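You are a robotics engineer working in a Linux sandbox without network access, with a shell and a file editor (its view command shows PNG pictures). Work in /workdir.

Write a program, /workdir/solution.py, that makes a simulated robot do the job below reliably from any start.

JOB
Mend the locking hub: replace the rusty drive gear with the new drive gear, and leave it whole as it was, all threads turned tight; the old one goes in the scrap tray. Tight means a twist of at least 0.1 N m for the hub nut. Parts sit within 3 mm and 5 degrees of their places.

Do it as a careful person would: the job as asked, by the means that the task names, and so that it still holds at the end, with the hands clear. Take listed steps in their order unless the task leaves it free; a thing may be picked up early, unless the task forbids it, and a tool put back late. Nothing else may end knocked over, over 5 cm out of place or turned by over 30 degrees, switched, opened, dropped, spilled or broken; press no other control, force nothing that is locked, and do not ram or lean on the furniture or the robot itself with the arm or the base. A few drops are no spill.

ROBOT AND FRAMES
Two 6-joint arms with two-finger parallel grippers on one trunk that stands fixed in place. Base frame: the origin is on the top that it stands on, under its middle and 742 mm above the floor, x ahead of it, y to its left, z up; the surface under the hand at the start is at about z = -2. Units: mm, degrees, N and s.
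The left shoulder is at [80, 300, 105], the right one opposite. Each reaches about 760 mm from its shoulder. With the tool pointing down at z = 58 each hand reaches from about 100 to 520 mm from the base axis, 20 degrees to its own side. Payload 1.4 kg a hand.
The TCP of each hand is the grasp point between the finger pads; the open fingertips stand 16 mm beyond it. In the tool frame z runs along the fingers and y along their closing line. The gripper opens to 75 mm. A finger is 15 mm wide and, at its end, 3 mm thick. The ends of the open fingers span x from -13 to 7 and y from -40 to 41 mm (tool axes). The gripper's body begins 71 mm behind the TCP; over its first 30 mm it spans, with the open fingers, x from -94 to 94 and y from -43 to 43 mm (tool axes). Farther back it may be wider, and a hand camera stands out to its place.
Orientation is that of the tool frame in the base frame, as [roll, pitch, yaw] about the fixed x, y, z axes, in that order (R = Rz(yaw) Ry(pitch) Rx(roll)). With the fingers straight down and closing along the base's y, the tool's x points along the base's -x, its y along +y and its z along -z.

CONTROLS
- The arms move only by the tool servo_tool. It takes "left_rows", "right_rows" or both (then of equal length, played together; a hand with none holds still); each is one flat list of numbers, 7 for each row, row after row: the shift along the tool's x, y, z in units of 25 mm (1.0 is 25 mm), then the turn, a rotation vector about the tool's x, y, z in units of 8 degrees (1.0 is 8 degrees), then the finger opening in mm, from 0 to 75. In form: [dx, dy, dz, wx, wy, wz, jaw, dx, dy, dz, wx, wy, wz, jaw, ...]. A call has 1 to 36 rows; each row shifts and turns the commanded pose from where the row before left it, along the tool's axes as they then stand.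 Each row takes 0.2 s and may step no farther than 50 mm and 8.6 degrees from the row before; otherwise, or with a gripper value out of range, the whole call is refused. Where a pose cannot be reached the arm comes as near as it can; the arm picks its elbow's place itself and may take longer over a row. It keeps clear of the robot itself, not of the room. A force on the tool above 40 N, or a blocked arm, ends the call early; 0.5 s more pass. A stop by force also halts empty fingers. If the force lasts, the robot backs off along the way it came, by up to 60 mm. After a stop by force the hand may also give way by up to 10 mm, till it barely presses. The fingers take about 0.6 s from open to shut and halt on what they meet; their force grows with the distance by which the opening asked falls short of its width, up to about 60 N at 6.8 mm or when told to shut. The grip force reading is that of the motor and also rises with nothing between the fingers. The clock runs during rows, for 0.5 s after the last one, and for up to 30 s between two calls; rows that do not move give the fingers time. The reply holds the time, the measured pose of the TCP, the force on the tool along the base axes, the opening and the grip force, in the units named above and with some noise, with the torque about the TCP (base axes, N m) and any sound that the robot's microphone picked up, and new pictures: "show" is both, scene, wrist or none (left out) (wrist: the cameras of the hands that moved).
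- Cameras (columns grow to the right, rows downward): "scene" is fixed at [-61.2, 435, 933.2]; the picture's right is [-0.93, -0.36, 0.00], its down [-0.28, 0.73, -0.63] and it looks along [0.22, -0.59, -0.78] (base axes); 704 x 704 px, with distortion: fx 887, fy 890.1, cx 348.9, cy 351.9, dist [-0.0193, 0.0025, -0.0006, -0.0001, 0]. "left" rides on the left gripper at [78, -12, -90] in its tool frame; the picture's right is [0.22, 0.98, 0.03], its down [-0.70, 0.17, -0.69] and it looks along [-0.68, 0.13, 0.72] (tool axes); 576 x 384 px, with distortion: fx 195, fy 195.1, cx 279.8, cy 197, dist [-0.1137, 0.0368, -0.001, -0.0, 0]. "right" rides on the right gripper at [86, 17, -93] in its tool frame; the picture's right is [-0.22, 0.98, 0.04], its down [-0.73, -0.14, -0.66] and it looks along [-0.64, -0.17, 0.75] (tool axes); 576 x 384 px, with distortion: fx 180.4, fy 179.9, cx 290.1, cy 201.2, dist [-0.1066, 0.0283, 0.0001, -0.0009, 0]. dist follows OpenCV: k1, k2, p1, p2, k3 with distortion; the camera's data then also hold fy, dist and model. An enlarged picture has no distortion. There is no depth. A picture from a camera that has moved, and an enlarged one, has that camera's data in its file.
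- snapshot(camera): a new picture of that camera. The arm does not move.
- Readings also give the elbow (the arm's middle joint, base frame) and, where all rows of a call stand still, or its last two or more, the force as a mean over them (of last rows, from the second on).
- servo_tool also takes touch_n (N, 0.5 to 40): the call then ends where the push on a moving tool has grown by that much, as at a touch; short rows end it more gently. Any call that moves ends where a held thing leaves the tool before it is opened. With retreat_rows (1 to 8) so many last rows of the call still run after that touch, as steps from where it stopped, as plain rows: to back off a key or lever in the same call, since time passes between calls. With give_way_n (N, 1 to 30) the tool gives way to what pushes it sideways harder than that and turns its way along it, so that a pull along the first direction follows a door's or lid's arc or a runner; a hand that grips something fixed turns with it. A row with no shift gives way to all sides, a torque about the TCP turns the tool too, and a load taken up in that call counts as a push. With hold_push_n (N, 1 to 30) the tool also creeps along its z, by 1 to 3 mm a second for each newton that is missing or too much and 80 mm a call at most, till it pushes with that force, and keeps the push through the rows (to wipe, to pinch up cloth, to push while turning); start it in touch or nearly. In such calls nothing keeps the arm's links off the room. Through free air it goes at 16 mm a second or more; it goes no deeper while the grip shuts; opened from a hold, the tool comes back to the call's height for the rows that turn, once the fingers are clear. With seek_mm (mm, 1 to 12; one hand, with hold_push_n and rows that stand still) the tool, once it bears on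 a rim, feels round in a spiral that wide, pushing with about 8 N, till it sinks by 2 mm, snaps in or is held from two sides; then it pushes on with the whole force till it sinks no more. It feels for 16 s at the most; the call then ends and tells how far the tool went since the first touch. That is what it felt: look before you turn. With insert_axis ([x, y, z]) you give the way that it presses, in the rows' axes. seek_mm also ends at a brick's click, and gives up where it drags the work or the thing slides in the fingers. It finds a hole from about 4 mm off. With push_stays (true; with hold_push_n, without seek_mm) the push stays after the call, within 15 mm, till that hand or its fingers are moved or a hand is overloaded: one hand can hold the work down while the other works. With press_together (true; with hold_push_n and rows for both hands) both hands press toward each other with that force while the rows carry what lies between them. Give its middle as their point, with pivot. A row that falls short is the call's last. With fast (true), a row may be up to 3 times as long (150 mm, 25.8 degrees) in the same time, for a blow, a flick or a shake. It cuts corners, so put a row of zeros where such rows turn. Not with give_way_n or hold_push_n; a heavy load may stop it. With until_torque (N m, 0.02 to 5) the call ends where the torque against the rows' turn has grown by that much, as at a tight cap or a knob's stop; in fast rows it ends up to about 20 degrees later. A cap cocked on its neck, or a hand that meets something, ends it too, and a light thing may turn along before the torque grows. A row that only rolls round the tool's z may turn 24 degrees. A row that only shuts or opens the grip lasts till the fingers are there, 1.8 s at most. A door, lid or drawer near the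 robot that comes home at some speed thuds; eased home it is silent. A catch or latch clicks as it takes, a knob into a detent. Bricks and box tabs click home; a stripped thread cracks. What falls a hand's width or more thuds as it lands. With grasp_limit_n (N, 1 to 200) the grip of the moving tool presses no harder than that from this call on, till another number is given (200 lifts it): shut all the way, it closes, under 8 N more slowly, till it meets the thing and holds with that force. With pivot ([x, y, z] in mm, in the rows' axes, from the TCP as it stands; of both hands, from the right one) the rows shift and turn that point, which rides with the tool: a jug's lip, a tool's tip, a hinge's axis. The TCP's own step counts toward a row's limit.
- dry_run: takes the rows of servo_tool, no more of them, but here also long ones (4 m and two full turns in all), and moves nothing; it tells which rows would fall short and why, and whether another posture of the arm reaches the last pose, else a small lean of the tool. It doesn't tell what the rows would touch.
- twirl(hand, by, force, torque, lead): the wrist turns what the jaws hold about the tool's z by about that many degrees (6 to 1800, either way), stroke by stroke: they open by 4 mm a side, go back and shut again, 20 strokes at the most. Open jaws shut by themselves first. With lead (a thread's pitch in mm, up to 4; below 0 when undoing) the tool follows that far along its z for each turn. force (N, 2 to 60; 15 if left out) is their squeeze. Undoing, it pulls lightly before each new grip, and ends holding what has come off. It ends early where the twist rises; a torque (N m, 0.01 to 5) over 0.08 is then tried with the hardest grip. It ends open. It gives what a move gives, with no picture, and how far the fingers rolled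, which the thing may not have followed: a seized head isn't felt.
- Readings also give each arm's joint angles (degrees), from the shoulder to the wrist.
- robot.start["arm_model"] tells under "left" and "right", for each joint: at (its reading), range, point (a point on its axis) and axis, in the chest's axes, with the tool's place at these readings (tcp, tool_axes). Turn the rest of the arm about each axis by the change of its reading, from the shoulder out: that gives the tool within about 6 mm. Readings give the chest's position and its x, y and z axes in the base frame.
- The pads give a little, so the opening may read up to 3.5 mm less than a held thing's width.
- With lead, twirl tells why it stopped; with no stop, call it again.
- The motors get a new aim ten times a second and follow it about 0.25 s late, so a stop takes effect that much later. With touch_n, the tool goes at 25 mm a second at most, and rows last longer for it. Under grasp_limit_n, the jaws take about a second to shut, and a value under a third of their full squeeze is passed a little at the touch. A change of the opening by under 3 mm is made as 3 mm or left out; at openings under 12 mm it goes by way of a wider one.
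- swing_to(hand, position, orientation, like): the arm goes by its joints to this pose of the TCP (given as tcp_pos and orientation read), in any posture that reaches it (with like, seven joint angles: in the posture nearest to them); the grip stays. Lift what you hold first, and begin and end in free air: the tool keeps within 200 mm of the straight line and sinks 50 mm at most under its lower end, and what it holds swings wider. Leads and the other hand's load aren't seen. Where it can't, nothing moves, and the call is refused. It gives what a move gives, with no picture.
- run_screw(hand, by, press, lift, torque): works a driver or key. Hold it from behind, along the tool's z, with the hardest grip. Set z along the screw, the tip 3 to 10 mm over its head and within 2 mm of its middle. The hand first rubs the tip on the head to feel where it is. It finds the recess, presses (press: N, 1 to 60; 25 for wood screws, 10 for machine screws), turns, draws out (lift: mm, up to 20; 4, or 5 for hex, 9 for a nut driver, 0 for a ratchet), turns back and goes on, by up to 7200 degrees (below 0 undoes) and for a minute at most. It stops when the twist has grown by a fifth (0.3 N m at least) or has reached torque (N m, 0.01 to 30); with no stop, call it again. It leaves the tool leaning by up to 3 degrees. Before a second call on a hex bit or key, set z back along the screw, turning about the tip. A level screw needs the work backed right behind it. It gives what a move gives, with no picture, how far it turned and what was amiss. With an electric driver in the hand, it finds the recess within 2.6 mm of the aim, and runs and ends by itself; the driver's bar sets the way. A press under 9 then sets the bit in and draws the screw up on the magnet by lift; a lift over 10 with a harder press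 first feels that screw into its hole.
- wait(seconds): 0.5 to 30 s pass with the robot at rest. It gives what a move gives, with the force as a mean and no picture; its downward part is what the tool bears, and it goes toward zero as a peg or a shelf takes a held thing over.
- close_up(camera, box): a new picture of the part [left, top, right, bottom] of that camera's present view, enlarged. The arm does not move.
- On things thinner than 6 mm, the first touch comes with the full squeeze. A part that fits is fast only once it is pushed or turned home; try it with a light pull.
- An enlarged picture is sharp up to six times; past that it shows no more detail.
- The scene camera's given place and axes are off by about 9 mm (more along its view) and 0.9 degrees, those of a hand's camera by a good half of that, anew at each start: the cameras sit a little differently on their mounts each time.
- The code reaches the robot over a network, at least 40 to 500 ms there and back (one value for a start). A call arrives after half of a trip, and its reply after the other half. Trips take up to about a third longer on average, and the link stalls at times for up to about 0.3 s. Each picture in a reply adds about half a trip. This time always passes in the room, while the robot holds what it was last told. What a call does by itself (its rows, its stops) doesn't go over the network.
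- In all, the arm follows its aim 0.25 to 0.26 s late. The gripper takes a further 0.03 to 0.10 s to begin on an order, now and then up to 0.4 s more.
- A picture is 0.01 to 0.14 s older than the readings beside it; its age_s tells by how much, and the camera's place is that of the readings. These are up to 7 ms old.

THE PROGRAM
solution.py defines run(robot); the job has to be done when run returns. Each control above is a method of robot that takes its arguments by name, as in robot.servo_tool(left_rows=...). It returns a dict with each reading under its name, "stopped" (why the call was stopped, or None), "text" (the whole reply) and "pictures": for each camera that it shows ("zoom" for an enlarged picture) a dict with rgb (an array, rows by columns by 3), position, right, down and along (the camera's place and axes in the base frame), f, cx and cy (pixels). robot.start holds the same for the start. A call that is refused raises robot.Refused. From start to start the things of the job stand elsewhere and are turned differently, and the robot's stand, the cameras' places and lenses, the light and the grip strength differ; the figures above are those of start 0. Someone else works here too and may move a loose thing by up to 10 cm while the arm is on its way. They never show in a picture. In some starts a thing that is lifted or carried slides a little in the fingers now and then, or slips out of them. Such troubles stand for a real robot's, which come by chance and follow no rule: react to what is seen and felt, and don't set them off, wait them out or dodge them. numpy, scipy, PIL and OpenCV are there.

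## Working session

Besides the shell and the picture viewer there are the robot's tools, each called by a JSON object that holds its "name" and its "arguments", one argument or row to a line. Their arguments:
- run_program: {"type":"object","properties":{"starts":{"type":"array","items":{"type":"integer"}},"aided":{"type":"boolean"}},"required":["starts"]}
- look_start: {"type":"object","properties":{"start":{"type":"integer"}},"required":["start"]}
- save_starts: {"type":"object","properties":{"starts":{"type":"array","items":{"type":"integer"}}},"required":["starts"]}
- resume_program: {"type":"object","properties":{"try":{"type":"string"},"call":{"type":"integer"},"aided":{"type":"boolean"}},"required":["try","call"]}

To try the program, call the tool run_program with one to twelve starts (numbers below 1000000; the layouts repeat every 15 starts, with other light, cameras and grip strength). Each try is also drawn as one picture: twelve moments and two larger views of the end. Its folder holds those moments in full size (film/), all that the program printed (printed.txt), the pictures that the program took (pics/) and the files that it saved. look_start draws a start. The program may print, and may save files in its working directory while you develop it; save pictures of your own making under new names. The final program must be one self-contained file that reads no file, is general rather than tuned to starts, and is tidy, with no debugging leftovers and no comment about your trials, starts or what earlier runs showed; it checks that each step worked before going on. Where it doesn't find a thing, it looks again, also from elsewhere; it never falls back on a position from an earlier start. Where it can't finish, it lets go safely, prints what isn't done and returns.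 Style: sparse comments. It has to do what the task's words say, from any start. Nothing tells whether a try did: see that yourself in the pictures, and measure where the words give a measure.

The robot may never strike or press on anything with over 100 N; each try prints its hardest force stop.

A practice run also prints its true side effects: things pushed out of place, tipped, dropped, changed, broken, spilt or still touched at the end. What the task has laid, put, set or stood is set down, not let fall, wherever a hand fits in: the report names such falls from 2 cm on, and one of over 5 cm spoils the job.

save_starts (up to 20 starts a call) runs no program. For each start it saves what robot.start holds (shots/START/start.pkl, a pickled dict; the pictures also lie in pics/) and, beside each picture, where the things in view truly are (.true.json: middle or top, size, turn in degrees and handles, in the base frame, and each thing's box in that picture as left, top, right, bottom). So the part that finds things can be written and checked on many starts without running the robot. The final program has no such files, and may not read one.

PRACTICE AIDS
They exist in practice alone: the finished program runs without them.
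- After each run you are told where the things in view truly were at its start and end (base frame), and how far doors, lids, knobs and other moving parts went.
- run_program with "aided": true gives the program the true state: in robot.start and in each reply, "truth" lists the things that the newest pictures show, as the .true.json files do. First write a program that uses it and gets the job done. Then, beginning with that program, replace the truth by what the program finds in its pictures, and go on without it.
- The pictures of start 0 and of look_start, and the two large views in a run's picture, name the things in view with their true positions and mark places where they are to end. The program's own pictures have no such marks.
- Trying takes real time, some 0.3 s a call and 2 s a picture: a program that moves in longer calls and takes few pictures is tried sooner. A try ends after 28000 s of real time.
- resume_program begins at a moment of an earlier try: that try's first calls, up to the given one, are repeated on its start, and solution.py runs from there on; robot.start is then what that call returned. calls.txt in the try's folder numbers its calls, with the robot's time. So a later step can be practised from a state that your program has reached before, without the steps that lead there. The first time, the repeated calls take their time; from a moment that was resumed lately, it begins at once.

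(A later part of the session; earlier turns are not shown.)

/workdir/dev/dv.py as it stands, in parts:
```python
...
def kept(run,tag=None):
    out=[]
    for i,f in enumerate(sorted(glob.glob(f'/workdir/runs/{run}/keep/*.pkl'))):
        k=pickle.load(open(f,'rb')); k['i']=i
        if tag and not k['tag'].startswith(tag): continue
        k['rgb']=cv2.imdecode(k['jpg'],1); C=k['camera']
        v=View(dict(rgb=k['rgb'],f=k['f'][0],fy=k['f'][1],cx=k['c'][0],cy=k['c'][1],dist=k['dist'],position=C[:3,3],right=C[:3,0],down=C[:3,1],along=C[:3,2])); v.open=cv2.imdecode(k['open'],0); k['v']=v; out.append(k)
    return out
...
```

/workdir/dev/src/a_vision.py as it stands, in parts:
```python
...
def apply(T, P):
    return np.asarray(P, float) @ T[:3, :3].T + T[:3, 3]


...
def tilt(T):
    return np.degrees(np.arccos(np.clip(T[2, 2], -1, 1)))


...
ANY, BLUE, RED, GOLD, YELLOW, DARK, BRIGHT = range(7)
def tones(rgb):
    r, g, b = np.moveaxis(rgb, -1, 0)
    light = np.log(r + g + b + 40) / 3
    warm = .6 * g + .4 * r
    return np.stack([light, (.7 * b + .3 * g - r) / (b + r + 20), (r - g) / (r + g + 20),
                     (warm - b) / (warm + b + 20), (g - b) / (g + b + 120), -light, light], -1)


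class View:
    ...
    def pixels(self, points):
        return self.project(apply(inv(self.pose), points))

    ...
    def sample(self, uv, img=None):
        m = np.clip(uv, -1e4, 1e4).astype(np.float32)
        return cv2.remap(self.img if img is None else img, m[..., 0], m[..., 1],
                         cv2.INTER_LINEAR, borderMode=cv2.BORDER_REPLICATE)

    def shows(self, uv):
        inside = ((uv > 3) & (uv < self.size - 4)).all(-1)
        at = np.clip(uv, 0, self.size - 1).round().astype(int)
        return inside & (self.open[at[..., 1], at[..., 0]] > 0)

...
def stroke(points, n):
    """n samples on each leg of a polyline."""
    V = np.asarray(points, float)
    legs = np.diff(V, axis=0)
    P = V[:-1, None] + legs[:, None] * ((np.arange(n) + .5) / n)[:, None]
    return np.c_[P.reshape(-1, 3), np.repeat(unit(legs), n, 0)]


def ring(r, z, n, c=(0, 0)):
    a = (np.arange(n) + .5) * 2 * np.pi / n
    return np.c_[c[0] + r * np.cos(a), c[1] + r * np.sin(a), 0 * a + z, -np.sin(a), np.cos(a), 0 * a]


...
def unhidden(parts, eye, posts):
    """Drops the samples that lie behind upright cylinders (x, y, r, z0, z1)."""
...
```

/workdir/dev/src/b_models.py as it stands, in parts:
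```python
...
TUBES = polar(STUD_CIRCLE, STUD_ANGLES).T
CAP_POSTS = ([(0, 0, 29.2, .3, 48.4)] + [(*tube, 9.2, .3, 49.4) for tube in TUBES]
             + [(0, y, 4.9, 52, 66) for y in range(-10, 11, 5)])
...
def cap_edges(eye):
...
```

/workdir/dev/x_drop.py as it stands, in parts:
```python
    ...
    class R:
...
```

```bash
cd /workdir/dev; sed -n 1,400p src/f_job.py
```

```text
# ---------------------------------------------------------------- the job

class Job(Surveyor):
    NUT_JAW, TIGHT = 23., .3
    TURNS = (-108, -80, -40, 0, 40, 80, 108)

    def steps(self):
        return [("finding the things", self.take_stock),
                ("bringing the new gear within reach", lambda: self.bring(self.new, self.arm)),
                *((f"undoing nut {i + 1}", lambda i=i: self.remove(self.nuts[i])) for i in range(3)),
                ("taking the cap off", lambda: self.remove(self.cap)),
                ("taking the spring out", lambda: self.remove(self.spring)),
                ("putting the rusty gear in the scrap tray", self.discard),
                ("fitting the new gear", lambda: self.install(self.new)),
                ("putting the spring back", lambda: self.install(self.spring)),
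                ("putting the cap back", lambda: self.install(self.cap)),
                *((f"tightening nut {i + 1}", lambda i=i: self.fasten(self.nuts[i])) for i in range(3)),
                ("taking the hands clear", self.bench.stand_clear)]

    def take_stock(self):
        views = self.survey()
        part = lambda kind, *where: Thing(kind, self.hub.spot(*where), self.hub.size, self.hub.spot(*where))
        self.new, self.old = part(NEW_GEAR, GEAR_SEAT), part(OLD_GEAR, GEAR_SEAT)
        self.washer, self.spring, self.cap = part(WASHER, BODY_TOP), part(SPRING, SPRING_SEAT), part(CAP, BODY_TOP)
        self.nuts = [part(NUT, THREAD_TOP, STUD_CIRCLE, a) for a in STUD_ANGLES]
        for nut in self.nuts:
            nut.pose = raised(nut.seat, nut.size * (CAP_TOP + 1 - THREAD_TOP))
        self.bench.things += [self.old, self.spring, self.cap, *self.nuts]
        self.find_tray(views)
        self.search(self.new, [hint.pose[:2, 3] for hint in self.hints(views, self.new, (100, 0), 900)[:3]])
        self.bench.things.append(self.new)
        self.bench.chart(self.bench.bare | (norm(CELLS - self.new.at[:2], axis=2) < 45))
        keep("map", None, views[0], room=self.bench.room, solids=self.bench.solids())

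    # ---- picking up and putting down

    def on_hub(self, thing):
        return norm(thing.at[:2] - thing.seat[:2, 3]) < 4 and not thing.tumbled and all(arm.load is not thing for arm in self.arms)

    def rise(self, pose):
        """How far a thing has to be lifted from this pose before it may go sideways."""
        if norm(pose[:2, 3] - self.hub.at[:2]) < 60:
            return self.hub.spot(STUD_TOP + 6)[2, 3] - pose[2, 3] + min(tilt(pose) / 2, 25)
        return 42.

    def best_grasp(self, arm, thing, seating=False):
        """The best way to take a thing, if need be one that also suits its seat: (worth, grasp, width)."""
        bench, options, loose = self.bench, [], not self.on_hub(thing)
        grasps = thing.rescues() if thing.tumbled else thing.grasps() + thing.rescues() * (loose and not seating)
        for grasp, width, worth in grasps:
            worth += bench.ease(arm, (thing.pose @ grasp)[None], width + 14, self.rise(thing.pose), [thing], seating and loose)[0]
            if seating and worth > -np.inf:
                worth += bench.ease(arm, thing.seats() @ grasp, width + 12, self.rise(thing.seat), [thing, *self.above(thing)]).max()
            options.append((worth, grasp, width))
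        return max(options, key=lambda option: option[0])

    def above(self, thing):
        stack = [self.new, self.old, self.spring, self.cap, *self.nuts]
        return stack[stack.index(thing) + 1:]

    def pick(self, arm, thing, seating=False):
        for _ in range(5):
            (worth, grasp, width), before = self.best_grasp(arm, thing, seating), thing.pose
            if worth == -np.inf:
                thing.lost = not self.on_hub(thing)
                raise Stuck(f"the hand can't get at the {thing.name}")
            arm.jaw = width + 14
            self.bench.travel(arm, raised(before @ grasp, self.rise(before)))
            if self.on_hub(thing):
                self.sight(arm)
            if not self.inspect(arm, thing, before, 3 if self.on_hub(thing) else 14, 5 if thing is self.spring else 180):
                self.search(thing)
            elif norm(thing.at - before[:3, 3]) < 15 and (thing.tumbled or abs(gap(before, thing.pose)[5]) < 12):
                break
        else:
            raise Stuck(f"the {thing.name} isn't where it seems to be")

        def aim():
            if thing.tumbled:
                return min((thing.pose @ other for other, _, _ in thing.rescues()), key=lambda tool: norm(gap(tool, before @ grasp)))
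            return frame(thing.at, (0, 0, thing.yaw)) @ grasp

        arm.settle(raised(aim(), thing.top + 4 - apply(aim(), (0, 0, TIP))[2]), 1)
        self.inspect(arm, thing, thing.pose, 4, 5)
        goal = aim()
        arm.settle(goal, 1)
        arm.grip(0, thing.kind.force)
        log("picked", thing.name, arm.opening, width)
        if abs(arm.opening - width) > (5 if thing.tumbled else 3.5):
            arm.grip(width + 14)
            raise Stuck(f"the fingers missed the {thing.name}")
        self.lift(arm, thing, goal)

    def lift(self, arm, thing, tool):
        on_shaft = thing.kind.edges is gear_edges and self.on_hub(thing)
        arm.load, arm.hold, arm.width = thing, inv(tool) @ thing.pose, arm.opening
        rise = self.rise(thing.pose)
        if on_shaft:
            self.shed_washer(arm, tool @ arm.hold)
        top = arm.above(tool, rise)
        arm.move(top, pace=6)
        arm.settle(top, 3)
        self.check_hold(arm)

    def shed_washer(self, arm, seat):
        """Keeps a lifted gear on the shaft until the washer, which may cling to it, is seen on its seat."""
        washer = self.washer
        for height in (15, 28):
            arm.move(raised(seat @ inv(arm.hold), height), pace=8)
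            for count in range(1, 50):
                if self.inspect(arm, washer, washer.seat, 1, doubt=(.5, .5, .5, .3, .3, .1), sure=.5):
                    break
                if count % 15 == 0:
                    self.sink(arm, seat)
                self.wriggle(arm, raised(seat, height), 2.5)
            else:
                raise Stuck("the washer clings to the gear")

    def wriggle(self, arm, pose, width):
        """Circles and twists the held thing about a pose."""
        twist, tool = 100 / max(arm.load.radius, 20), inv(arm.hold)
        arm.press(*(pose @ frame([*polar(width * swell, 45 * i), 0], (0, 0, twist * swell * np.sin(i / 2))) @ tool
                    for i, swell in enumerate(np.sin(np.linspace(0, np.pi, 34)))), pace=6)

    def check_hold(self, arm):
        """Notes how the held thing sits in the fingers, and tells whether it was seen."""
        thing, guess = arm.load, arm.pose @ arm.hold
        if not any(self.inspect(arm, thing, guess, *doubt) for doubt in
                   ((3, 25 if thing is self.new else 5, (1, 1, 1.5, 1.5, 1.5, 2), .33), (10, 25, (2, 2, 5, 8, 8, 4), .27))):
            fit = self.discern(arm, thing, guess)
            if fit.share < .27:
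                return False
            thing.pose = fit.pose
        arm.hold = inv(arm.pose) @ thing.pose
        if apply(arm.pose, (0, 0, TIP))[2] > thing.top + 1:
            arm.let_go()
            raise Stuck(f"the {thing.name} stayed behind")
        return True

    def lower(self, arm, goal, beyond):
        """Goes down to goal and on until something bears the hand; returns how far above goal that is."""
        aim = height = arm.pose[2, 3] - goal[2, 3]
        while height - aim < 5.5 and height > -beyond:
            aim -= 4.5
            arm.press(raised(goal, aim))
            height = arm.pose[2, 3] - goal[2, 3]
        log("lowered", height)
        return height

    def set_down(self, arm, pose):
        """Stands the held thing at a pose that the hand is over."""
        self.check_hold(arm)
        thing, goal = arm.load, pose @ inv(arm.hold)
        arm.move(raised(goal, 8), pace=10)
        height = self.lower(arm, goal, 10)
        arm.relax()
        if abs(height) > 8:
            self.bench.chart(self.bench.bare & (norm(CELLS - pose[:2, 3], axis=2) > thing.radius + 10))
            raise Stuck(f"the {thing.name} found no level ground")
        arm.let_go()
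        arm.move(arm.above(arm.pose, 42), pace=10)
        if thing.tumbled or not self.inspect(arm, thing, frame(thing.at, (0, 0, thing.yaw)), 6, 15, sure=.28):
            self.search(thing)

    def placings(self, arm, spots, z, receiver=None, lean=36):
        """Poses of the held thing at these spots, as upright as the hand can make it, and how well the hands fit."""
        thing, tool = arm.load, inv(arm.hold)
        lie = frame(w=unit(np.cross((0, 0, 1), tool[:3, 2])) * max(0, 180 - tilt(tool) - lean * (abs(tool[2, 1]) < .6)))
        hull = apply(lie, thing.hull())
        lie = frame(-np.r_[hull.mean(0)[:2], hull[:, 2].min()]) @ lie
        poses = np.array([frame([*spot, z], (0, 0, bearing(spot - arm.base) + turn - heading(lie @ tool))) @ lie
                          for spot in spots for turn in self.TURNS])
        worth = self.bench.ease(arm, poses @ tool, arm.opening + 16, 42)
        if tilt(lie) > 40:
            again = [[hand(pose[:3, 3] + (0, 0, 9 + 35 * (thing is self.cap)), bearing(pose[:3, 2]) + a, lean) for pose in poses] for a, lean in ((0, -36), (180, 36))]
            worth += np.max([self.bench.ease(arm, np.array(tools), 50, 42) for tools in again], 0).clip(-200)
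        elif receiver:
            worth += np.max([self.bench.ease(receiver, poses @ grasp, width + 14, 50) for grasp, width, _ in thing.grasps()[::3]], 0)
        return poses, worth

    def free_spot(self, arm, receiver):
        bench, thing, spots = self.bench, arm.load, CELLS[::3, ::3].reshape(-1, 2)
        room = np.minimum(bench.room_at(spots), beside(spots, bench.solids()).min(1)) - thing.radius
        reach = np.max([abs(norm(spots - user.base, axis=1) - 250) for user in (arm, receiver)], 0)
        ample = 14 if receiver is not arm else 90 if tilt(arm.hold) < 140 else 45
        merit = np.minimum(room, ample) - .1 * reach - .03 * norm(spots - self.hub.at[:2], axis=1)
        ranked = [i for i in np.argsort(-merit) if room[i] > min(ample / 2, 12) and reach[i] < 195]
        for lean, chosen in product((36, 18), filter(None, (ranked[:60], ranked[60:500:4]))):
            poses, worth = self.placings(arm, spots[chosen], bench.level, receiver, lean)
            if worth.max() > -np.inf:
                return poses[np.argmax(worth + np.repeat(merit[chosen], len(self.TURNS)))]
        raise Stuck(f"there is no room to put the {thing.name} down")

    def park(self, arm, receiver=None):
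        """Puts the held thing on the bare table, where this hand or the receiver can take it."""
        bench, thing = self.bench, arm.load
        for _ in range(4):
            pose = self.free_spot(arm, receiver or arm)
            bench.travel(arm, raised(pose @ inv(arm.hold), 42))
            view = arm.look()
            view.cover(apply(inv(arm.mount) @ arm.hold, thing.hull(3)))
            taken = cv2.morphologyEx((bench.votes(view) < 0).astype(np.uint8), cv2.MORPH_OPEN, np.ones((7, 7))) > 0
            taken &= norm(CELLS - pose[:2, 3], axis=2) < thing.radius + 8
            log("park", thing.name, pose[:2, 3], taken.sum())
            keep("park", arm, view, spot=pose)
            if taken.sum() < 6:
                break
            bench.chart(bench.bare & ~taken)
        self.set_down(arm, pose)

    def bring(self, thing, arm):
        """Stands a thing up and moves it over the table until this hand can take it."""
        for _ in range(6):
            carrier = next((other for other in self.arms if other.load), None)
            if carrier is arm or not (carrier or thing.tumbled or self.best_grasp(arm, thing, thing is not self.old)[0] == -np.inf):
                return
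            if not carrier:
                carrier = max(self.arms, key=lambda other: self.best_grasp(other, thing)[0] + 40 * (other is arm))
                self.pick(carrier, thing)
            self.park(carrier, carrier if tilt(carrier.hold) < 140 else arm)
        raise Stuck(f"the {thing.name} can't be brought within reach")

    def fetch(self, thing, arm):
        self.bring(thing, arm)
        if arm.load is not thing:
            self.pick(arm, thing, seating=thing is not self.old)

    # ---- taking the hub apart

    def remove(self, thing):
        arm = self.arm
        if thing.kind is NUT and self.on_hub(thing):
            self.unscrew(thing)
        elif self.on_hub(thing):
            self.pick(arm, thing)
        else:
            self.bring(thing, arm)
            if not arm.load and beside(thing.at, self.bench.solids([thing])).min() > thing.radius + 5:
                return
            self.fetch(thing, arm)
        self.park(arm)

    def tray_spot(self, arm):
        gear, floor = self.old, self.tray.solids()[:1]
        spots = CELLS[::3, ::3].reshape(-1, 2)
        room = -beside(spots, floor)[:, 0] - gear.radius
        poses, worth = self.placings(arm, spots[room > 12], floor[0, 5])
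        worth += np.repeat(np.minimum(room[room > 12], 30), len(self.TURNS))
        return poses[np.argmax(worth)] if worth.max() > -np.inf else None

    def discard(self):
        gear = self.old
        arm = next((arm for arm in self.arms if arm.load), self.arm)
        self.fetch(gear, arm)
        if self.tray_spot(arm) is None:
            arm = self.bench.other(arm)
            self.fetch(gear, arm)
        for _ in range(4):
            pose, before = self.tray_spot(arm), self.tray.at
            if pose is None:
                raise Stuck("the scrap tray is out of reach")
            for q in self.bench.vantages(arm, before)[:1]:
                self.bench.go(arm, q)
            view = arm.look()
            view.cover(apply(inv(arm.mount) @ arm.hold, gear.hull(3)))
            keep("tray", arm, view)
            self.find_tray([view])
            if norm(self.tray.at - before) < 12:
                break
        pose = self.tray_spot(arm)
        self.bench.travel(arm, raised(pose @ inv(arm.hold), 42))
        self.set_down(arm, pose)
        if beside(gear.middle, self.tray.solids()[:1])[0] > -gear.height / 2:
            raise Stuck("the rusty gear isn't in the scrap tray")

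    # ---- putting it together

    def seat_for(self, arm, seen=True):
        """Of the held thing's equal ways to sit, the one that suits the hand best."""
        thing = arm.load
        worth = self.bench.ease(arm, thing.seats() @ inv(arm.hold), arm.opening + 10, self.rise(thing.seat))
        if worth.max() == -np.inf or not seen:
            self.back_off()
            self.park(arm)
            raise Stuck(f"the {thing.name} sat askew in the fingers")
        return thing.seats()[np.argmax(worth)]

    def install(self, thing):
        arm = self.arm
        self.fetch(thing, arm)
        rise = self.rise(thing.seat)
        self.bench.travel(arm, raised(self.seat_for(arm) @ inv(arm.hold), rise))
        entry = self.hub.spot(thing.kind.entry)[2, 3] - thing.seat[2, 3]
        for above in (5, 2.5, 1.5):
            self.sight(arm)
            seat = self.seat_for(arm, self.check_hold(arm))
            log("over seat", gap(seat, thing.pose), truth_of(thing.name, self.hub))
            arm.settle(raised(seat @ inv(arm.hold), entry + above), .5)
        if not self.sink(arm, seat):
            raise Stuck(f"the {thing.name} doesn't go home")
        arm.let_go(10)
        arm.move(raised(arm.pose, min(rise, 25)), pace=8)
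        self.sight(arm)
        self.inspect(arm, thing, seat, 2, 5)
        log("seated", gap(seat, thing.pose), truth_of(thing.name, self.hub))
        arm.move(raised(seat @ inv(arm.hold), rise), pace=12)

    def sink(self, arm, seat):
        """Lowers the held thing onto its seat, wriggling it wherever it sticks."""
        for force, width in ((4, 2), (5, 3.5), (10, 2), (20, 2), (0, 0)):
            height = self.lower(arm, seat @ inv(arm.hold), 4)
            if height < 1.5 or not force:
                break
            self.wriggle(arm, raised(seat, height - force), width)
        arm.relax()
        return -4 < height < 2.5

    # ---- nuts

    def on_nut(self, nut, yaw, high):
        return hand(nut.at + (0, 0, TIP + high), yaw)

    def plan_stroke(self, nut, way):
        """How high to take a nut, at which heading, and to which heading it can be turned."""
        arm, strokes = self.arm, []
        out = bearing(nut.at[:2] - arm.base)
        turns = way * np.arange(-180, 181, 4)
        yaws = out + wrap(nut.yaw - out, 60) + turns
        for high in (4, 5, 6, 7):
            q, fine = arm.joints_for([self.on_nut(nut, yaw, high) for yaw in yaws], spare=4)
            shut, wide = (self.bench.clearance(arm, q, jaw, [nut, self.hub]) for jaw in (15 * nut.size, self.NUT_JAW))
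            for margin, cost in ((2, 0), (.7, 32)):
                for i in np.flatnonzero(fine & (wide > margin) & (turns % 60 == 0)):
                    run = np.cumprod((fine & (shut > margin + .6))[i:]) * (wide[i:] > margin)
                    if run[3:].any():
                        count = np.flatnonzero(run)[-1]
                        strokes.append((min(count, 50) - 3 * high - cost, high, yaws[i], yaws[i + count]))
        if not strokes:
            raise Stuck("there is no room to turn a nut")
        return max(strokes)[1:]

    def swivel(self, nut, yaw, high, turn, first=(), **options):
        """Turns the hand about a nut to this heading and height, after the first poses."""
        arm = self.arm
        out, pose = bearing(nut.at[:2] - arm.base), [arm.pose, *first][-1]
        start, low = out + wrap(heading(pose) - out), pose[2, 3] - nut.at[2] - TIP
        shares = np.linspace(0, 1, int(abs(yaw - start) / turn) + 2)[1:]
        poses = [self.on_nut(nut, start + t * (yaw - start), low + t * (high - low)) for t in shares]
        return arm.follow(arm.joints_for([*first, *poses])[0], fast=turn > 8.4, **options)

    def gauge(self, nut, doubt=.7):
        """Notes the height and turn of a nut on its stud and returns that height in the hub's measure."""
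        if not self.inspect(self.arm, nut, nut.pose, 1, 30, (.4, .4, doubt, .3, .3, 4)):
            nut.lost = True
            raise Stuck("a nut isn't on its stud")
        nut.pose = frame([*nut.seat[:2, 3], nut.at[2]], (0, 0, nut.yaw))
        return (nut.at[2] - self.hub.at[2]) / nut.size

    def reach_nut(self, nut, way):
        arm = self.arm
        arm.jaw = self.NUT_JAW
        self.bench.travel(arm, self.on_nut(nut, self.plan_stroke(nut, way)[1], self.rise(nut.pose) + 4))
        self.sight(arm)
        return self.gauge(nut, 1.5)

    def take_nut(self, nut, way, force):
        """Grips a nut by its flats at the start of a stroke; returns its height, the fingers' and the stroke's ends."""
        arm, clear = self.arm, self.rise(nut.pose) + 4
        for _ in range(3):
            high, start, end = self.plan_stroke(nut, way)
            self.swivel(nut, start, clear, 16, between(arm.pose, self.on_nut(nut, heading(arm.pose), clear), 6))
            height = self.gauge(nut)
            start += wrap(nut.yaw - start, 60)
            if not arm.joints_for(self.on_nut(nut, start, high), spare=.5)[1] or way * (end - start) < 10:
                high, start, end = self.plan_stroke(nut, way)
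                self.swivel(nut, start, clear, 16)
            arm.settle(self.on_nut(nut, start, clear - 4), 1.5, 1)
            arm.settle(self.on_nut(nut, start, high), 1.3)
            arm.grip(0, force)
            log("stroke", height, high, start, end, arm.opening, gap(self.on_nut(nut, start, high), arm.pose), truth_of("nut", self.hub, nut.at))
            if 10 < arm.opening / nut.size < 16:
                return height, high, start, end
            arm.grip(self.NUT_JAW)
            self.back_off()
            self.sight(arm)
        raise Stuck("the fingers miss a nut")

    def unscrew(self, nut):
        arm = self.arm
        self.reach_nut(nut, 1)
        for _ in range(90):
            height, high, start, end = self.take_nut(nut, 1, NUT.force)
            climb = PITCH * (end - start) / 360
            nut.pose = frame(nut.at + (0, 0, nut.size * climb), (0, 0, end))
            if not self.swivel(nut, end, high, 10) and height + climb > THREAD_TOP - 3.5:
                before = arm.pose
                arm.move(raised(before, 8), pace=2.5)
                log("pulled", arm.pose[2, 3] - before[2, 3])
```

```bash
cd /workdir/dev; sed -n '401,$p' src/f_job.py; cat mk rel x_drop.py x_cap.py
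```

```text
                if arm.pose[2, 3] > before[2, 3] + 4.5 and arm.opening > 9:
                    nut.seat = raised(nut.pose, -.3)
                    return self.lift(arm, nut, self.on_nut(nut, end, high))
                arm.press(before if arm.opening > 9 else arm.pose, pace=4)
            arm.grip(self.NUT_JAW)
        raise Stuck("a nut doesn't come off")

    def fasten(self, nut):
        arm = self.arm
        if not self.on_hub(nut):
            self.install(nut)
        self.reach_nut(nut, -1)
        for _ in range(90):
            height, high, start, end = self.take_nut(nut, -1, 28)
            climb = PITCH * (end - start) / 360
            push = 3 if height > THREAD_TOP - 1 else 0
            near = height + climb < CAP_TOP + 2
            stopped = self.swivel(nut, end, high + climb * nut.size - push, 4 if near else 10, until_torque=.12)
            turned = (heading(arm.pose) - start - 30) % -360 + 30
            nut.pose = frame(nut.at + (0, 0, nut.size * PITCH * turned / 360), (0, 0, start + turned))
            arm.grip(self.NUT_JAW)
            if (stopped or height < CAP_TOP + .6) and self.cinch(nut):
                return arm.move(raised(arm.pose, self.rise(nut.pose)), pace=8)
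        raise Stuck("a nut doesn't run down")

    def cinch(self, nut):
        """Turns a nut on in small steps; tells whether it bore the full twist down on the cap."""
        arm = self.arm
        height, high, start, end = self.take_nut(nut, -1, 200)
        arm.relax()
        aim, twists = start + wrap(heading(arm.pose) - start), [0.]
        while np.mean(twists[-2:]) < self.TIGHT and aim > max(end - 2, start - 80):
            aim -= np.clip((self.TIGHT + .17 - twists[-1]) / .19, .3, 2)
            arm.press(self.on_nut(nut, aim, high))
            twists.append(arm.torque[2])
        log("cinched", np.array(twists[-3:]), len(twists), height, wrap(heading(arm.pose) - start), truth_of("nut", self.hub, nut.at))
        nut.pose = frame(nut.at, (0, 0, heading(arm.pose)))
        arm.relax()
        arm.grip(self.NUT_JAW)
        return np.mean(twists[-2:]) >= self.TIGHT and height < CAP_TOP + 2.5

    # ---- the whole

    def back_off(self):
        """Lifts each hand straight up and out of whatever it was doing."""
        top = self.hub.spot(STUD_TOP + 10)[2, 3] if self.hub else 130
        for arm in self.arms:
            foot = arm.load.at[2] if arm.load else arm.pose[2, 3] - TIP
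            if foot < top:
                if not arm.load:
                    arm.grip(max(arm.jaw, arm.opening + 8))
                arm.move(arm.above(arm.pose, top - foot), pace=8)

    def recover(self, thing):
        """Finds a thing that got away; it may well have fallen onto its seat."""
        if norm(self.arm.pose[:2, 3] - thing.seat[:2, 3]) < 20:
            self.sight(self.arm)
            guesses = [thing.pose] + [raised(thing.seat, dz) for dz in (0, -6, 10, 20)]
            thing.lost = not any(self.inspect(self.arm, thing, guess, 3, sure=.42) for guess in guesses)
        if thing.lost:
            self.search(thing)

    def attempt(self, action, tries=7):
        """Repeats an action until it works; returns the last trouble if it never does."""
        for count in range(tries):
            try:
                if count:
                    self.back_off()
                for thing in self.bench.things:
                    if thing.lost:
                        self.recover(thing)
                action()
                return None
            except (Stuck, self.scene.robot.Refused, ValueError, IndexError) as trouble:
                log("TROUBLE", repr(trouble), [(f.name, f.lineno) for f in traceback.extract_tb(trouble.__traceback__)][2:])
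                last = trouble
        return last

    def unload(self, arm):
        """Puts down whatever a hand holds: on a free spot, or else right under it."""
        if arm.load and self.attempt(lambda: arm.load and self.park(arm), 2) and arm.load:
            self.lower(arm, raised(arm.pose, self.bench.level - arm.load.at[2]), 10)
            arm.relax()
            arm.let_go()

    def give_up(self):
        for thing in self.bench.things:
            thing.lost = False
        for action in (self.back_off, *(lambda arm=arm: self.unload(arm) for arm in self.arms), self.back_off, self.bench.stand_clear):
            self.attempt(action, 1)


def run(robot):
    job = Job(robot)
    steps = job.steps()
    for i, (_, action) in enumerate(steps):
        trouble = job.attempt(action)
        if trouble:
            print(f"Stopped: {trouble}. Not done:", "; ".join(name for name, _ in steps[i:]))
            return job.give_up()
    print("The hub is mended and the rusty gear is in the scrap tray.")
#!/bin/bash
# mk FROM UPTO extra...
cd /workdir/dev; (cat src/*.py devlog.py; echo "FROM=$1; UPTO=$2"; cat devrun.py "${@:3}") > ../solution.py; python3 -m py_compile ../solution.py; rm -rf ../__pycache__; date
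#!/usr/bin/env python3
import glob,re,ast,sys
src=''.join(open(p).read() for p in sorted(glob.glob('/workdir/dev/src/*.py')))
src=''.join(l for l in src.splitlines(True) if not re.match(r'\s+(log|keep)\(',l))
ast.parse(src)
out=sys.argv[1] if len(sys.argv)>1 else '/workdir/solution.py'
open(out,'w').write(src)
print(out,src.count('\n'),'lines; longest',max(map(len,src.splitlines())),[w for w in ('truth','traceback','pickle','open(','SPY') if w in src])
import random
_rnd=random.Random()
def drop(job,arm,goal):
    path=job.bench.route(arm,arm.joints_for(goal)[0]); k=_rnd.randrange(0,max(1,len(path)-2)); thing=arm.load
    if k>25: arm.follow(path[:k-5]); path=path[k-5:]; k=5
    real=arm.robot
    class R:
        def servo_tool(s,**o):
            r=o[arm.side+'_rows']
            for i in range(k,len(r)//7): r[7*i+6]=min(75,arm.width+6)
            return real.servo_tool(**o)
    arm.robot=R()
    try: arm.follow(path[:k+4])
    except Stuck: pass
    arm.robot=real
    arm.load=None; thing.lost=True; SPY.wait(seconds=3); job.scene.look(); log('DROP',thing.name,thing.middle.round(),'hub',job.hub.at,truth_of(thing.name,job.hub,np.r_[thing.middle[:2],-500]))
def drills(job,thing,n):
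    for i in range(n):
        arm=job.arm
        must(job,lambda:job.fetch(thing,arm),4); log('FETCHED',thing.name)
        drop(job,arm,raised(job.seat_for(arm)@inv(arm.hold),job.rise(thing.seat)))
        checkpoint(job,100+_K[0])
        job.back_off()
    must(job,lambda:job.remove(thing),4); log('PARKED',thing.name)
def extra(job):
    st=job.steps(); k=int(abs(SPY.start['left_tcp_pos'][0]+SPY.start['right_tcp_pos'][2])*10+.5)%4==0; log('MODE',k)
    if k: return drills(job,job.nuts[0],12)
    for i in (3,4,5,6,7): must(job,st[i][1])
    checkpoint(job,8)
    for t,n in ((job.spring,3),(job.cap,3),(job.new,3)):
        try: drills(job,t,n)
        except Stuck as e:
            log('GAVE UP',t.name,e); job.back_off()
            if job.arm.load: job.unload(job.arm)
            if t.lost: job.bench.things.remove(t); t.pose=frame((900,0,0))
def extra(job):
    t=job.cap
    for i in range(4):
        arm=job.arm
        must(job,lambda:job.fetch(t,arm),5); log('FETCHED',t.name)
        seat=raised(job.seat_for(arm)@inv(arm.hold),job.rise(t.seat))
        if i%2: job.bench.travel(arm,seat); seat=raised(job.free_spot(arm,arm)@inv(arm.hold),42)
        drop(job,arm,seat)
        checkpoint(job,100+i)
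        job.back_off()
        tr=truth_of('cap',job.hub)
        if tr and tr[1][2]<-100: log('OFF TABLE'); return
    must(job,lambda:job.install(t),5); log('INSTALLED',t.name)
```

```bash
cd /workdir/dev; cat devlog.py devrun.py dv.py c8.py c4.py sm.py ed.py; ls ../runs | tail -30; df -h /workdir | tail -1
```

```text
import os, pickle, sys, time, traceback
np.set_printoptions(precision=2, suppress=True, linewidth=200, legacy='1.25')
_LOG = open('log.txt', 'w', buffering=1)
def log(*a): print(*[round(float(x),2) if isinstance(x,(float,np.floating)) else x for x in a], file=_LOG)
class Spy:
    def __init__(s, robot):
        s.r = robot; s.start = robot.start; s.Refused = robot.Refused; s.n = 0; s.last = robot.start; s.truth = robot.start.get('truth')
    def __getattr__(s, name):
        def call(**k):
            o = getattr(s.r, name)(**k); s.n += 1
            s.truth = o.get('truth', s.truth)
            if 'time_s' in o and 'left_tcp_pos' in o:
                s.last = o
                h = k.get('hand') or ('left' if 'left_rows' in k else 'right')
                extra = [l for l in o['text'].split('\n') if not l.startswith(('time_s', 'left_', 'right_', 'chest')) and 'joints allow' not in l and 'stops so far' not in l]
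                opts = ' '.join(f'{a[:6]}={b}' for a, b in k.items() if not a.endswith('rows'))
                f = lambda v: ','.join(str(x) for x in v)
                log(f"   #{s.n} {name[:2]} {h[0]} {len(k.get(h+'_rows',[]))//7} {opts} t={o['time_s']:.0f} p={f(o[h+'_tcp_pos'])} o={f(o[h+'_orientation'])} F={f(o[h+'_contact_force'])} T={f(o[h+'_torque'])} j={o[h+'_opening']} g={o[h+'_grasp_force']}", *(['!!', o['stopped'] or '', *extra] if extra or o['stopped'] else []))
            return o
        return call
def truth_of(name, hub, near=None):
    name = {'new gear': 'new drive', 'rusty gear': 'rusty', 'cap': 'hub cap'}.get(name, name)
    T = [t for t in SPY.truth or [] if name in t['name'] and 'centre' in t]
    if not T: return ''
    t = min(T, key=lambda t: norm(np.array(t['centre']) - (near if near is not None else hub.at + (0, 0, 200))))
    return 'T', t['centre'], t['yaw'], t['tilt']
_K = [0]
os.makedirs('keep', exist_ok=True)
def keep(tag, arm, v, skip=False, **k):
    if skip: return
    d = dict(tag=tag, call=SPY.n, jpg=cv2.imencode('.jpg', v.rgb, [1, 96, cv2.IMWRITE_JPEG_SAMPLING_FACTOR, cv2.IMWRITE_JPEG_SAMPLING_FACTOR_444])[1], f=v.f, c=v.c, dist=v.dist, open=cv2.imencode('.png', v.open)[1], camera=v.pose, pose=arm.pose if arm else None, jaw=arm.opening if arm else 0, truth=SPY.truth, **k)
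    pickle.dump(d, open(f'keep/{_K[0]:03d}.pkl', 'wb')); _K[0] += 1
class _P(pickle.Pickler):
    def persistent_id(s, o):
        if isinstance(o, Spy): return 'SPY'
        if isinstance(o, (Kind, type)) or callable(o):
            for n, g in globals().items():
                if g is o and (isinstance(o, Kind) or n in ('Kind','Fit') or getattr(o, '__module__', '') == __name__): return n
class _U(pickle.Unpickler):
    def persistent_load(s, n): return globals()[n]
def checkpoint(job, i):
    _P(open(f'state{i}.pkl', 'wb')).dump((SPY.n, job)); log('=== step', i, 'begins after call', SPY.n, 'cpu', round(time.process_time()), 'rss', __import__('resource').getrusage(0).ru_maxrss//1024)
def restore(path):
    SPY.n, job = _U(open('/workdir/runs/' + path, 'rb')).load()
    for a in job.arms: a.__dict__.setdefault('barred', [])
    return job
def must(job,f,n=7):
    t=job.attempt(f,n)
    if t: raise t
def run(robot):
    global SPY
    SPY=Spy(robot); first=0
    if FROM: job=restore(f'{FROM[0]}/state{FROM[1]}.pkl'); first=FROM[1]
    else: job=Job(SPY)
    try:
        for i,(what,f) in enumerate(job.steps()):
            if i<first: continue
            checkpoint(job,i)
            if i>=UPTO: break
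            must(job,f)
        else: checkpoint(job,i+1)
        if 'extra' in globals(): extra(job)
    except Exception:
        log(traceback.format_exc()); print(what,traceback.format_exc()[-200:]); log('=== step GIVEUP'); job.give_up()
import os,pickle,glob,json,sys,time
os.environ.setdefault('OMP_NUM_THREADS','1');os.environ.setdefault('OPENBLAS_NUM_THREADS','1')
for _f in sorted(glob.glob(os.path.dirname(os.path.abspath(__file__))+'/src/*.py')): exec(compile(open(_f).read(),_f,'exec'))
np.set_printoptions(precision=2,suppress=True,linewidth=170)
def pose_r(r,h):
    T=frame(r[h+'_tcp_pos']); T[:3,:3]=Rotation.from_euler('xyz',r[h+'_orientation'],degrees=True).as_matrix(); return T
def draw(v,uvs,k=1.5,crop=None,cols=((0,255,0),(255,0,255),(255,255,0)),gain=1,txt=None):
    im=cv2.resize(np.clip(v.rgb[...,::-1]*float(gain),0,255).astype(np.uint8),None,fx=k,fy=k,interpolation=cv2.INTER_CUBIC if k>=1 else cv2.INTER_AREA)
    for uv,col in zip(uvs,cols):
        for p in uv:
            if abs(p).max()<3000: cv2.circle(im,tuple(int(x) for x in np.round(((p+.5)*k-.5)*16)),16 if k>1 else 10,col,-1,cv2.LINE_AA,4)
    if crop is not None: im=np.ascontiguousarray(im[int(crop[1]*k):int(crop[3]*k),int(crop[0]*k):int(crop[2]*k)])
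    if txt: cv2.putText(im,txt,(4,16),0,.5,(0,255,255),1,cv2.LINE_AA)
    return im
def uv_of(shot,T):
    v,c,m=shot; M=inv(c)@T; uv=v.normals(M,m(inv(M)[:3,3]))[0]; return uv[v.shows(uv)]
def tile(ims,cols,out='t.png'):
    H=max(i.shape[0] for i in ims);W=max(i.shape[1] for i in ims); m=np.zeros((-(-len(ims)//cols)*H,cols*W,3),np.uint8)
    for k,i in enumerate(ims):
        r,c=divmod(k,cols); m[r*H:r*H+i.shape[0],c*W:c*W+i.shape[1]]=i
    cv2.imwrite('/workdir/dev/'+out,m)
def truth_hub(tr):
    nuts=np.array([t['centre'] for t in tr if t['name']=='hub nut']); cap=[t for t in tr if t['name']=='hub cap'][0]
    s=np.mean(np.array(cap['size'])/[84,77,68]); z=[t for t in tr if t['name']=='scrap tray'][0]['foot_top_z'][0]
    return frame([*nuts.mean(0)[:2],z],[0,0,cap['yaw']+90]),s
def bundle(groups,G,names,prior=.5,rounds=5,sig=(2,1.5,1,.7,.6),verbose=True):
    """groups: list of dict(shots=[(view,cam,modelfn(G,eye))],T,guess,doubt). Shape derivative by nearest-sample matching."""
    from scipy.spatial import cKDTree
    for it in range(rounds):
        sg=sig[min(it,len(sig)-1)]; data=[]
        for g in groups:
            Js=[];Jg=[];off=[];val=[]
            for v,c,m in g['shots']:
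                M=inv(c)@g['T']; eye=inv(M)[:3,3]; E0=m(G,eye); uv,n=v.normals(M,E0); ok=v.shows(uv)
                if ok.sum()<2: continue
                E=E0[ok];uv=uv[ok];n=n[ok]
                pl,wo=v.edges(uv,n,E[:,7].astype(int),10); off.append(pl[:,20]); val.append(wo[:,20]*E[:,6])
                Js.append(np.stack([((v.project(apply(M@step(d),E[:,:3]))-uv)*n).sum(1) for d in 1e-3*np.eye(6)],1)*1e3)
                cols=[]
                for k in names:
                    E1=m({**G,k:G[k]+1e-4},eye)
                    P=E1[ok,:3] if len(E1)==len(E0) else E1[cKDTree(E1[:,:3]).query(E[:,:3])[1],:3]
                    dd=((v.project(apply(M,P))-uv)*n).sum(1)*1e4; cols.append(np.where(abs(dd)<100,dd,0))
                Jg.append(np.stack(cols,1))
            data.append([np.concatenate(a) for a in(Js,Jg,off,val)])
        y=np.zeros(len(names)); xs=[np.zeros(6) for g in groups]
        for inner in range(25):
            A=np.eye(len(names))/prior**2; b=np.zeros(len(names)); keep=[]
            for g,(J,Jg,off,val),x in zip(groups,data,xs):
                w=val/(1+((off-J@x-Jg@y)/sg)**2)**2/sg**2; D=np.array(g['doubt'],float)**-2
                Pm=inv(J.T*w@J+np.diag(D)); C=Jg.T*w@J; r=J.T*w@off+D*gap(g['T'],g['guess'])
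                A+=Jg.T*w@Jg-C@Pm@C.T; b+=Jg.T*w@off-C@Pm@r; keep.append((Pm,C,r))
            y=np.linalg.solve(A,b); xs=[Pm@(r-C.T@y) for Pm,C,r in keep]
        for k,d in zip(names,y): G[k]=float(G[k]+d)
        sh=[]
        for g,x,(J,Jg,off,val) in zip(groups,xs,data):
            g['T']=g['T']@step(x); sh.append(np.mean(np.exp(-.5*((off-J@x-Jg@y)/.8)**2)*(val>0)))
        if verbose: print('round',it,'share',np.round(np.mean(sh),3),'max step',np.round(abs(y).max(),2))
    print({k:round(G[k],2) for k in names}); return np.sqrt(np.diag(inv(A)))
def kept(run,tag=None):
    out=[]
    for i,f in enumerate(sorted(glob.glob(f'/workdir/runs/{run}/keep/*.pkl'))):
        k=pickle.load(open(f,'rb')); k['i']=i
        if tag and not k['tag'].startswith(tag): continue
        k['rgb']=cv2.imdecode(k['jpg'],1); C=k['camera']
        v=View(dict(rgb=k['rgb'],f=k['f'][0],fy=k['f'][1],cx=k['c'][0],cy=k['c'][1],dist=k['dist'],position=C[:3,3],right=C[:3,0],down=C[:3,1],along=C[:3,2])); v.open=cv2.imdecode(k['open'],0); k['v']=v; out.append(k)
    return out
def uv_of(shot,T):
    v,m=shot[0],shot[-1]; M=inv(v.pose if len(shot)==2 else shot[1])@T; uv=v.normals(M,m(inv(M)[:3,3]))[0]; return uv[v.shows(uv)]
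def state(run,i):
    class U(pickle.Unpickler):
        def persistent_load(s,n): return globals().get(n)
    return U(open(f'/workdir/runs/{run}/state{i}.pkl','rb')).load()[1]
log=keep=lambda *a,**k:None
Arm.barred=[]
from sd import *
ims=[]
for run in sorted(os.listdir('../runs')):
    if run[:3]!=sys.argv[1]: continue
    for k in kept(run):
        if k['tag'] not in('dis cap','cap'): continue
        tr=[t for t in k['truth'] if t['name']=='hub cap']; mid=apply(k['fit'],(0,0,34))
        wrong=not tr or norm(mid-tr[0]['centre'])>35 or abs(tilt(k['fit'])-tr[0]['tilt'])>8
        if (wrong and k['share']>.36) or (k['tag']=='cap' and k['share']<.35): ims.append(crop(k,txt=f"{run[9:]} {k['i']} {k['tag'][:3]} {k['share']:.2f} t{tilt(k['fit']):.0f}"))
print(len(ims)); tile(ims[:40],8)
from dv import *
ims=[]
for run in ('044_start125','043_start113','033_start7','035_start12','035_start13','035_start2','035_start3'):
    j=state({'044_start125':'043_start125'}.get(run,run),3); j.cap.lost=True; j.bench.chart(j.bench.bare)
    K=kept(run)
    for k in K:
        if k['tag']!='wide cap': continue
        tr=[t for t in k['truth'] if t['name']=='hub cap']
        if not tr or tr[0]['centre'][2]<-50: continue
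        c=np.array(tr[0]['centre']); t=j.cap; v=k['v']; t0=time.time(); rm=scaled(cap_rough,t.size)
        H=j.dial_hints(v); mid=lambda h:apply(h.pose,(0,0,t.height/2)); t1=time.time()
        txt=f"{run[9:]} {k['i']} "+' '.join(f'{h.share:.2f}' for h in H[:3])
        show=[(v,rm,h.pose) for h in H[:2]]; fit=None
        if H:
            Z=[z for z in K[k['i']+1:k['i']+6] if np.allclose(z['camera'],k['camera']) and z['v'].shows(z['v'].pixels(mid(H[0])))]
            if Z:
                z=min(Z,key=lambda z:norm(z['v'].pixels(mid(H[0]))/z['v'].size-.5)); fit=recognise_cap(z['v'],t,H[0].pose); txt+=f' > {fit.share:.2f} t{tilt(fit.pose):.0f}'; v=z['v']; show=[(v,t.model(),fit.pose)]
        print(txt,(mid(H[0])-c).round() if H else '',round(t1-t0,1),round(time.time()-t1,1))
        uv=np.clip(v.pixels(mid(fit) if fit else c),0,v.size); z=2*190/v.f[0]*norm(c-v.pose[:3,3])/220
        im=draw(v,[uv_of((v,m),p) for _,m,p in show],k=z); im=cv2.copyMakeBorder(im,400,400,400,400,0); u,w=(uv*z+400).astype(int); im=im[max(w-150,0):w+150,max(u-150,0):u+150].copy(); cv2.putText(im,txt,(4,16),0,.45,(0,255,255),1); ims.append(im)
tile(ims,6)
import sys,glob,re
for d in sorted(glob.glob('/workdir/runs/'+sys.argv[1]+'*')):
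    t=0;n=0;out=[];last=None;cnt={}
    for l in open(d+'/log.txt'):
        m=re.match(r'   #(\d+) .* t=(\d+)',l)
        if m:
            n,t=m.groups()
            if '!!' in l:
                x=l.split('!!')[1].strip(); x=re.sub(r'stopped in row \d+ \(\w+ hand\): ','',x)
                h=re.findall(r'heard: \w+',x); x=re.sub(r'[\d.]+','',x)[:28]+' '.join(h)
                if x!=last: out.append(f'[#{n} {x}]')
                last=x
        elif l.startswith('==='): out.append(f'S{l.split()[2]}@{t}'); last=None
        elif l.startswith('TROUBLE'): out.append(f'<#{n} {l[8:60].strip()}>')
    print(d.split('/')[-1],' '.join(out))
import glob
def sub(a,b,n=1):
    hits=[p for p in sorted(glob.glob('/workdir/dev/src/*.py')) if a in open(p).read()]
    assert len(hits)==1,(len(hits),a[:70])
    s=open(hits[0]).read(); assert n==0 or s.count(a)==n,(s.count(a),a[:70]); open(hits[0],'w').write(s.replace(a,b))
def span(a,b,new):
    hits=[p for p in sorted(glob.glob('/workdir/dev/src/*.py')) if a in open(p).read()]
    assert len(hits)==1,(len(hits),a[:70])
    s=open(hits[0]).read(); i=s.index(a); j=s.index(b,i+1) if b else len(s); open(hits[0],'w').write(s[:i]+new+s[j:])
037_start117
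037_start118
037_start119
038_start108
039_start105
039_start108
039_start111
039_start113
039_start114
039_start116
039_start121
039_start122
039_start123
039_start130
041_start113
042_start113
043_start113
043_start121
043_start124
043_start125
043_start126
043_start127
043_start129
043_start131
043_start132
043_start133
044_start125
045_start124
045_start127
045_start131
/dev/vda        252G   26G   56G  32% /
```

```bash
cd /workdir/dev; cat > c9.py <<'E'
from dv import *
def feats(v,pose,s):
    eye=(inv(pose)@v.pose)[:3,3]/s
    red=np.r_[stroke([[0,-13,58],[0,13,58],[0,13,64],[0,-13,64]],6),ring(19,52,16)]
    red=unhidden([red],eye,CAP_POSTS[:4])
    metal=np.vstack([ring(r,z,n,c) for z in (6,18,30,42) for r,n,c in [(22,8,(0,0))]+[(4,2,t) for t in TUBES]])
    metal=unhidden([metal],eye,[(0,0,27,47,70)])
    out=[]
    for P in (red,metal):
        if not len(P): out.append(np.zeros((0,7))); continue
        uv=v.pixels(apply(pose,s*P[:,:3])); ok=v.shows(uv)
        out.append(tones(v.sample(uv[None]))[0][ok])
    E=cap_edges(eye); vis=v.shows(v.pixels(apply(pose,s*E[:,:3]))).mean()
    return out,vis
if __name__=='__main__':
  rows=[]
  for run in ('045_start124','045_start127','045_start131'):
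    for k in kept(run,'dis cap'):
        tr=[t for t in k['truth'] if t['name']=='hub cap']; mid=apply(k['fit'],(0,0,34))
        wrong=not tr or norm(mid-tr[0]['centre'])>35 or abs(tilt(k['fit'])-tr[0]['tilt'])>8
        if k['share']<.33: continue
        (R,M),vis=feats(k['v'],k['fit'],k['s'])
        rows.append((wrong,f"{run[9:]} {k['i']:3d} sh {k['share']:.2f} t{tilt(k['fit']):4.0f} vis {vis:.2f} red {len(R):2d} {np.mean(R[:,RED]>.2) if len(R) else -1:.2f} metal {len(M):2d} notred {np.mean(M[:,RED]<.12) if len(M) else -1:.2f} blue {np.percentile(M[:,BLUE],[10,50,90]) if len(M) else -1}"))
  for w,r in sorted(rows): print('W' if w else 'ok',r)
E
python3 c9.py
```

```text
ok 124  78 sh 0.51 t  90 vis 1.00 red 34 1.00 metal 39 notred 0.97 blue [-0.13 -0.03 -0.02]
ok 124  85 sh 0.51 t   1 vis 0.98 red 34 1.00 metal 15 notred 1.00 blue [-0.11 -0.02 -0.02]
ok 124  90 sh 0.54 t  90 vis 1.00 red 34 1.00 metal 38 notred 0.97 blue [-0.08 -0.03 -0.02]
ok 124  97 sh 0.50 t   1 vis 0.99 red 34 1.00 metal 15 notred 1.00 blue [-0.13 -0.03 -0.02]
ok 124 115 sh 0.51 t  31 vis 1.00 red 34 1.00 metal 16 notred 1.00 blue [-0.05 -0.02  0.03]
ok 127  84 sh 0.66 t  91 vis 1.00 red 10 0.60 metal 56 notred 1.00 blue [-0.12 -0.05 -0.04]
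ok 127  91 sh 0.57 t   1 vis 0.88 red 34 1.00 metal 38 notred 0.89 blue [-0.23 -0.19 -0.09]
ok 127  96 sh 0.64 t  89 vis 0.86 red 34 1.00 metal 53 notred 1.00 blue [-0.11 -0.05 -0.04]
ok 127 106 sh 0.61 t   1 vis 1.00 red 34 1.00 metal 29 notred 0.69 blue [-0.46 -0.17 -0.03]
ok 127 109 sh 0.58 t   1 vis 0.99 red 34 1.00 metal 28 notred 0.86 blue [-0.21 -0.17 -0.06]
ok 127 120 sh 0.58 t  90 vis 1.00 red 34 1.00 metal 30 notred 1.00 blue [-0.16 -0.09 -0.05]
ok 127 127 sh 0.57 t   1 vis 0.71 red 34 1.00 metal 22 notred 1.00 blue [-0.18 -0.14 -0.05]
ok 127 138 sh 0.73 t  90 vis 0.72 red 25 1.00 metal 13 notred 1.00 blue [-0.15 -0.05 -0.03]
ok 127 158 sh 0.69 t   2 vis 1.00 red 34 1.00 metal 46 notred 1.00 blue [-0.17 -0.15 -0.12]
ok 127 160 sh 0.67 t   2 vis 1.00 red 34 1.00 metal 28 notred 1.00 blue [-0.2  -0.18 -0.04]
ok 131  76 sh 0.58 t  90 vis 0.96 red 23 0.78 metal 56 notred 1.00 blue [-0.17 -0.13 -0.03]
ok 131  86 sh 0.66 t  88 vis 1.00 red 34 0.94 metal 56 notred 1.00 blue [-0.17 -0.07 -0.04]
ok 131  93 sh 0.54 t   1 vis 0.98 red 34 1.00 metal 17 notred 1.00 blue [-0.18 -0.06 -0.03]
ok 131  98 sh 0.63 t   1 vis 1.00 red 34 1.00 metal 28 notred 1.00 blue [-0.23 -0.21 -0.04]
ok 131 121 sh 0.55 t   0 vis 1.00 red 34 1.00 metal 37 notred 1.00 blue [-0.2  -0.18 -0.08]
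ok 131 147 sh 0.62 t   8 vis 1.00 red 34 1.00 metal 44 notred 1.00 blue [-0.21 -0.17 -0.1 ]
ok 131 152 sh 0.61 t   1 vis 1.00 red 34 1.00 metal 28 notred 1.00 blue [-0.22 -0.21 -0.09]
W 124 110 sh 0.43 t  90 vis 1.00 red 11 0.36 metal 56 notred 1.00 blue [-0.08 -0.05  0.16]
W 124 120 sh 0.35 t  85 vis 0.72 red  0 -1.00 metal 42 notred 0.43 blue [-0.61 -0.3  -0.03]
W 124 127 sh 0.37 t 134 vis 0.43 red  0 -1.00 metal 18 notred 1.00 blue [-0.05 -0.02  0.02]
W 124 134 sh 0.35 t  84 vis 0.62 red 11 1.00 metal 48 notred 0.04 blue [-0.54 -0.5  -0.37]
W 127  77 sh 0.57 t  89 vis 0.75 red 13 0.69 metal 56 notred 0.95 blue [-0.14 -0.11  0.2 ]
W 127  80 sh 0.46 t  75 vis 1.00 red 17 0.06 metal 56 notred 1.00 blue [-0.12 -0.08  0.23]
W 127  81 sh 0.38 t  88 vis 1.00 red 27 0.52 metal 56 notred 0.45 blue [-0.57 -0.35 -0.07]
W 127  82 sh 0.34 t 141 vis 1.00 red  0 -1.00 metal 56 notred 0.54 blue [-0.5  -0.18 -0.06]
W 127 145 sh 0.34 t 154 vis 0.86 red 28 0.89 metal 49 notred 0.71 blue [-0.67 -0.14 -0.08]
W 127 146 sh 0.52 t 178 vis 0.98 red 32 1.00 metal 56 notred 0.54 blue [-0.57 -0.18 -0.04]
W 127 149 sh 0.45 t  85 vis 0.86 red 16 0.38 metal 56 notred 0.96 blue [-0.13 -0.11  0.22]
W 127 154 sh 0.35 t  97 vis 0.91 red 15 0.20 metal 50 notred 1.00 blue [-0.14  0.08  0.22]
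W 127 155 sh 0.43 t  87 vis 1.00 red 27 0.30 metal 56 notred 0.57 blue [-0.52 -0.12 -0.07]
W 127 156 sh 0.39 t 162 vis 1.00 red  0 -1.00 metal 56 notred 0.77 blue [-0.45 -0.08 -0.07]
W 131  75 sh 0.48 t 150 vis 1.00 red 30 0.50 metal 56 notred 0.98 blue [-0.18 -0.15  0.18]
W 131 111 sh 0.34 t  71 vis 1.00 red 23 0.78 metal 56 notred 1.00 blue [-0.13 -0.09 -0.05]
W 131 114 sh 0.35 t  73 vis 1.00 red 25 0.08 metal 56 notred 1.00 blue [-0.13 -0.09 -0.02]
W 131 115 sh 0.33 t  73 vis 1.00 red 24 0.08 metal 56 notred 1.00 blue [-0.13 -0.09 -0.08]
W 131 129 sh 0.47 t 151 vis 1.00 red 25 0.64 metal 56 notred 0.98 blue [-0.18 -0.15  0.18]
W 131 130 sh 0.34 t  94 vis 1.00 red 21 0.14 metal 56 notred 1.00 blue [-0.14  0.01  0.15]
W 131 131 sh 0.37 t  94 vis 0.94 red 18 0.39 metal 55 notred 0.98 blue [-0.15 -0.11  0.14]
W 131 134 sh 0.43 t 136 vis 1.00 red 24 0.75 metal 56 notred 0.98 blue [-0.18 -0.16  0.17]
W 131 137 sh 0.36 t 157 vis 1.00 red  0 -1.00 metal 56 notred 0.66 blue [-0.49 -0.11 -0.08]
W 131 138 sh 0.35 t  93 vis 1.00 red 24 0.17 metal 56 notred 1.00 blue [-0.16 -0.06  0.29]
W 131 141 sh 0.41 t 137 vis 1.00 red 24 0.75 metal 56 notred 0.98 blue [-0.2  -0.16  0.16]
W 131 144 sh 0.36 t 157 vis 1.00 red  4 0.00 metal 56 notred 0.62 blue [-0.49 -0.11 -0.08]
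```

```bash
cd /workdir/runs; grep -l "stayed behind" */log.txt | head -20; for f in $(grep -l "stayed behind" 0[34]*/log.txt | head -6); do echo $f; grep -B12 "stayed behind" $f | grep -E "^   #[0-9]|picked" | head -5 | sed -E 's/ o=.* j=/ j=/' | cut -c1-140; done
```

```text
045_start124/log.txt
045_start124/log.txt
```

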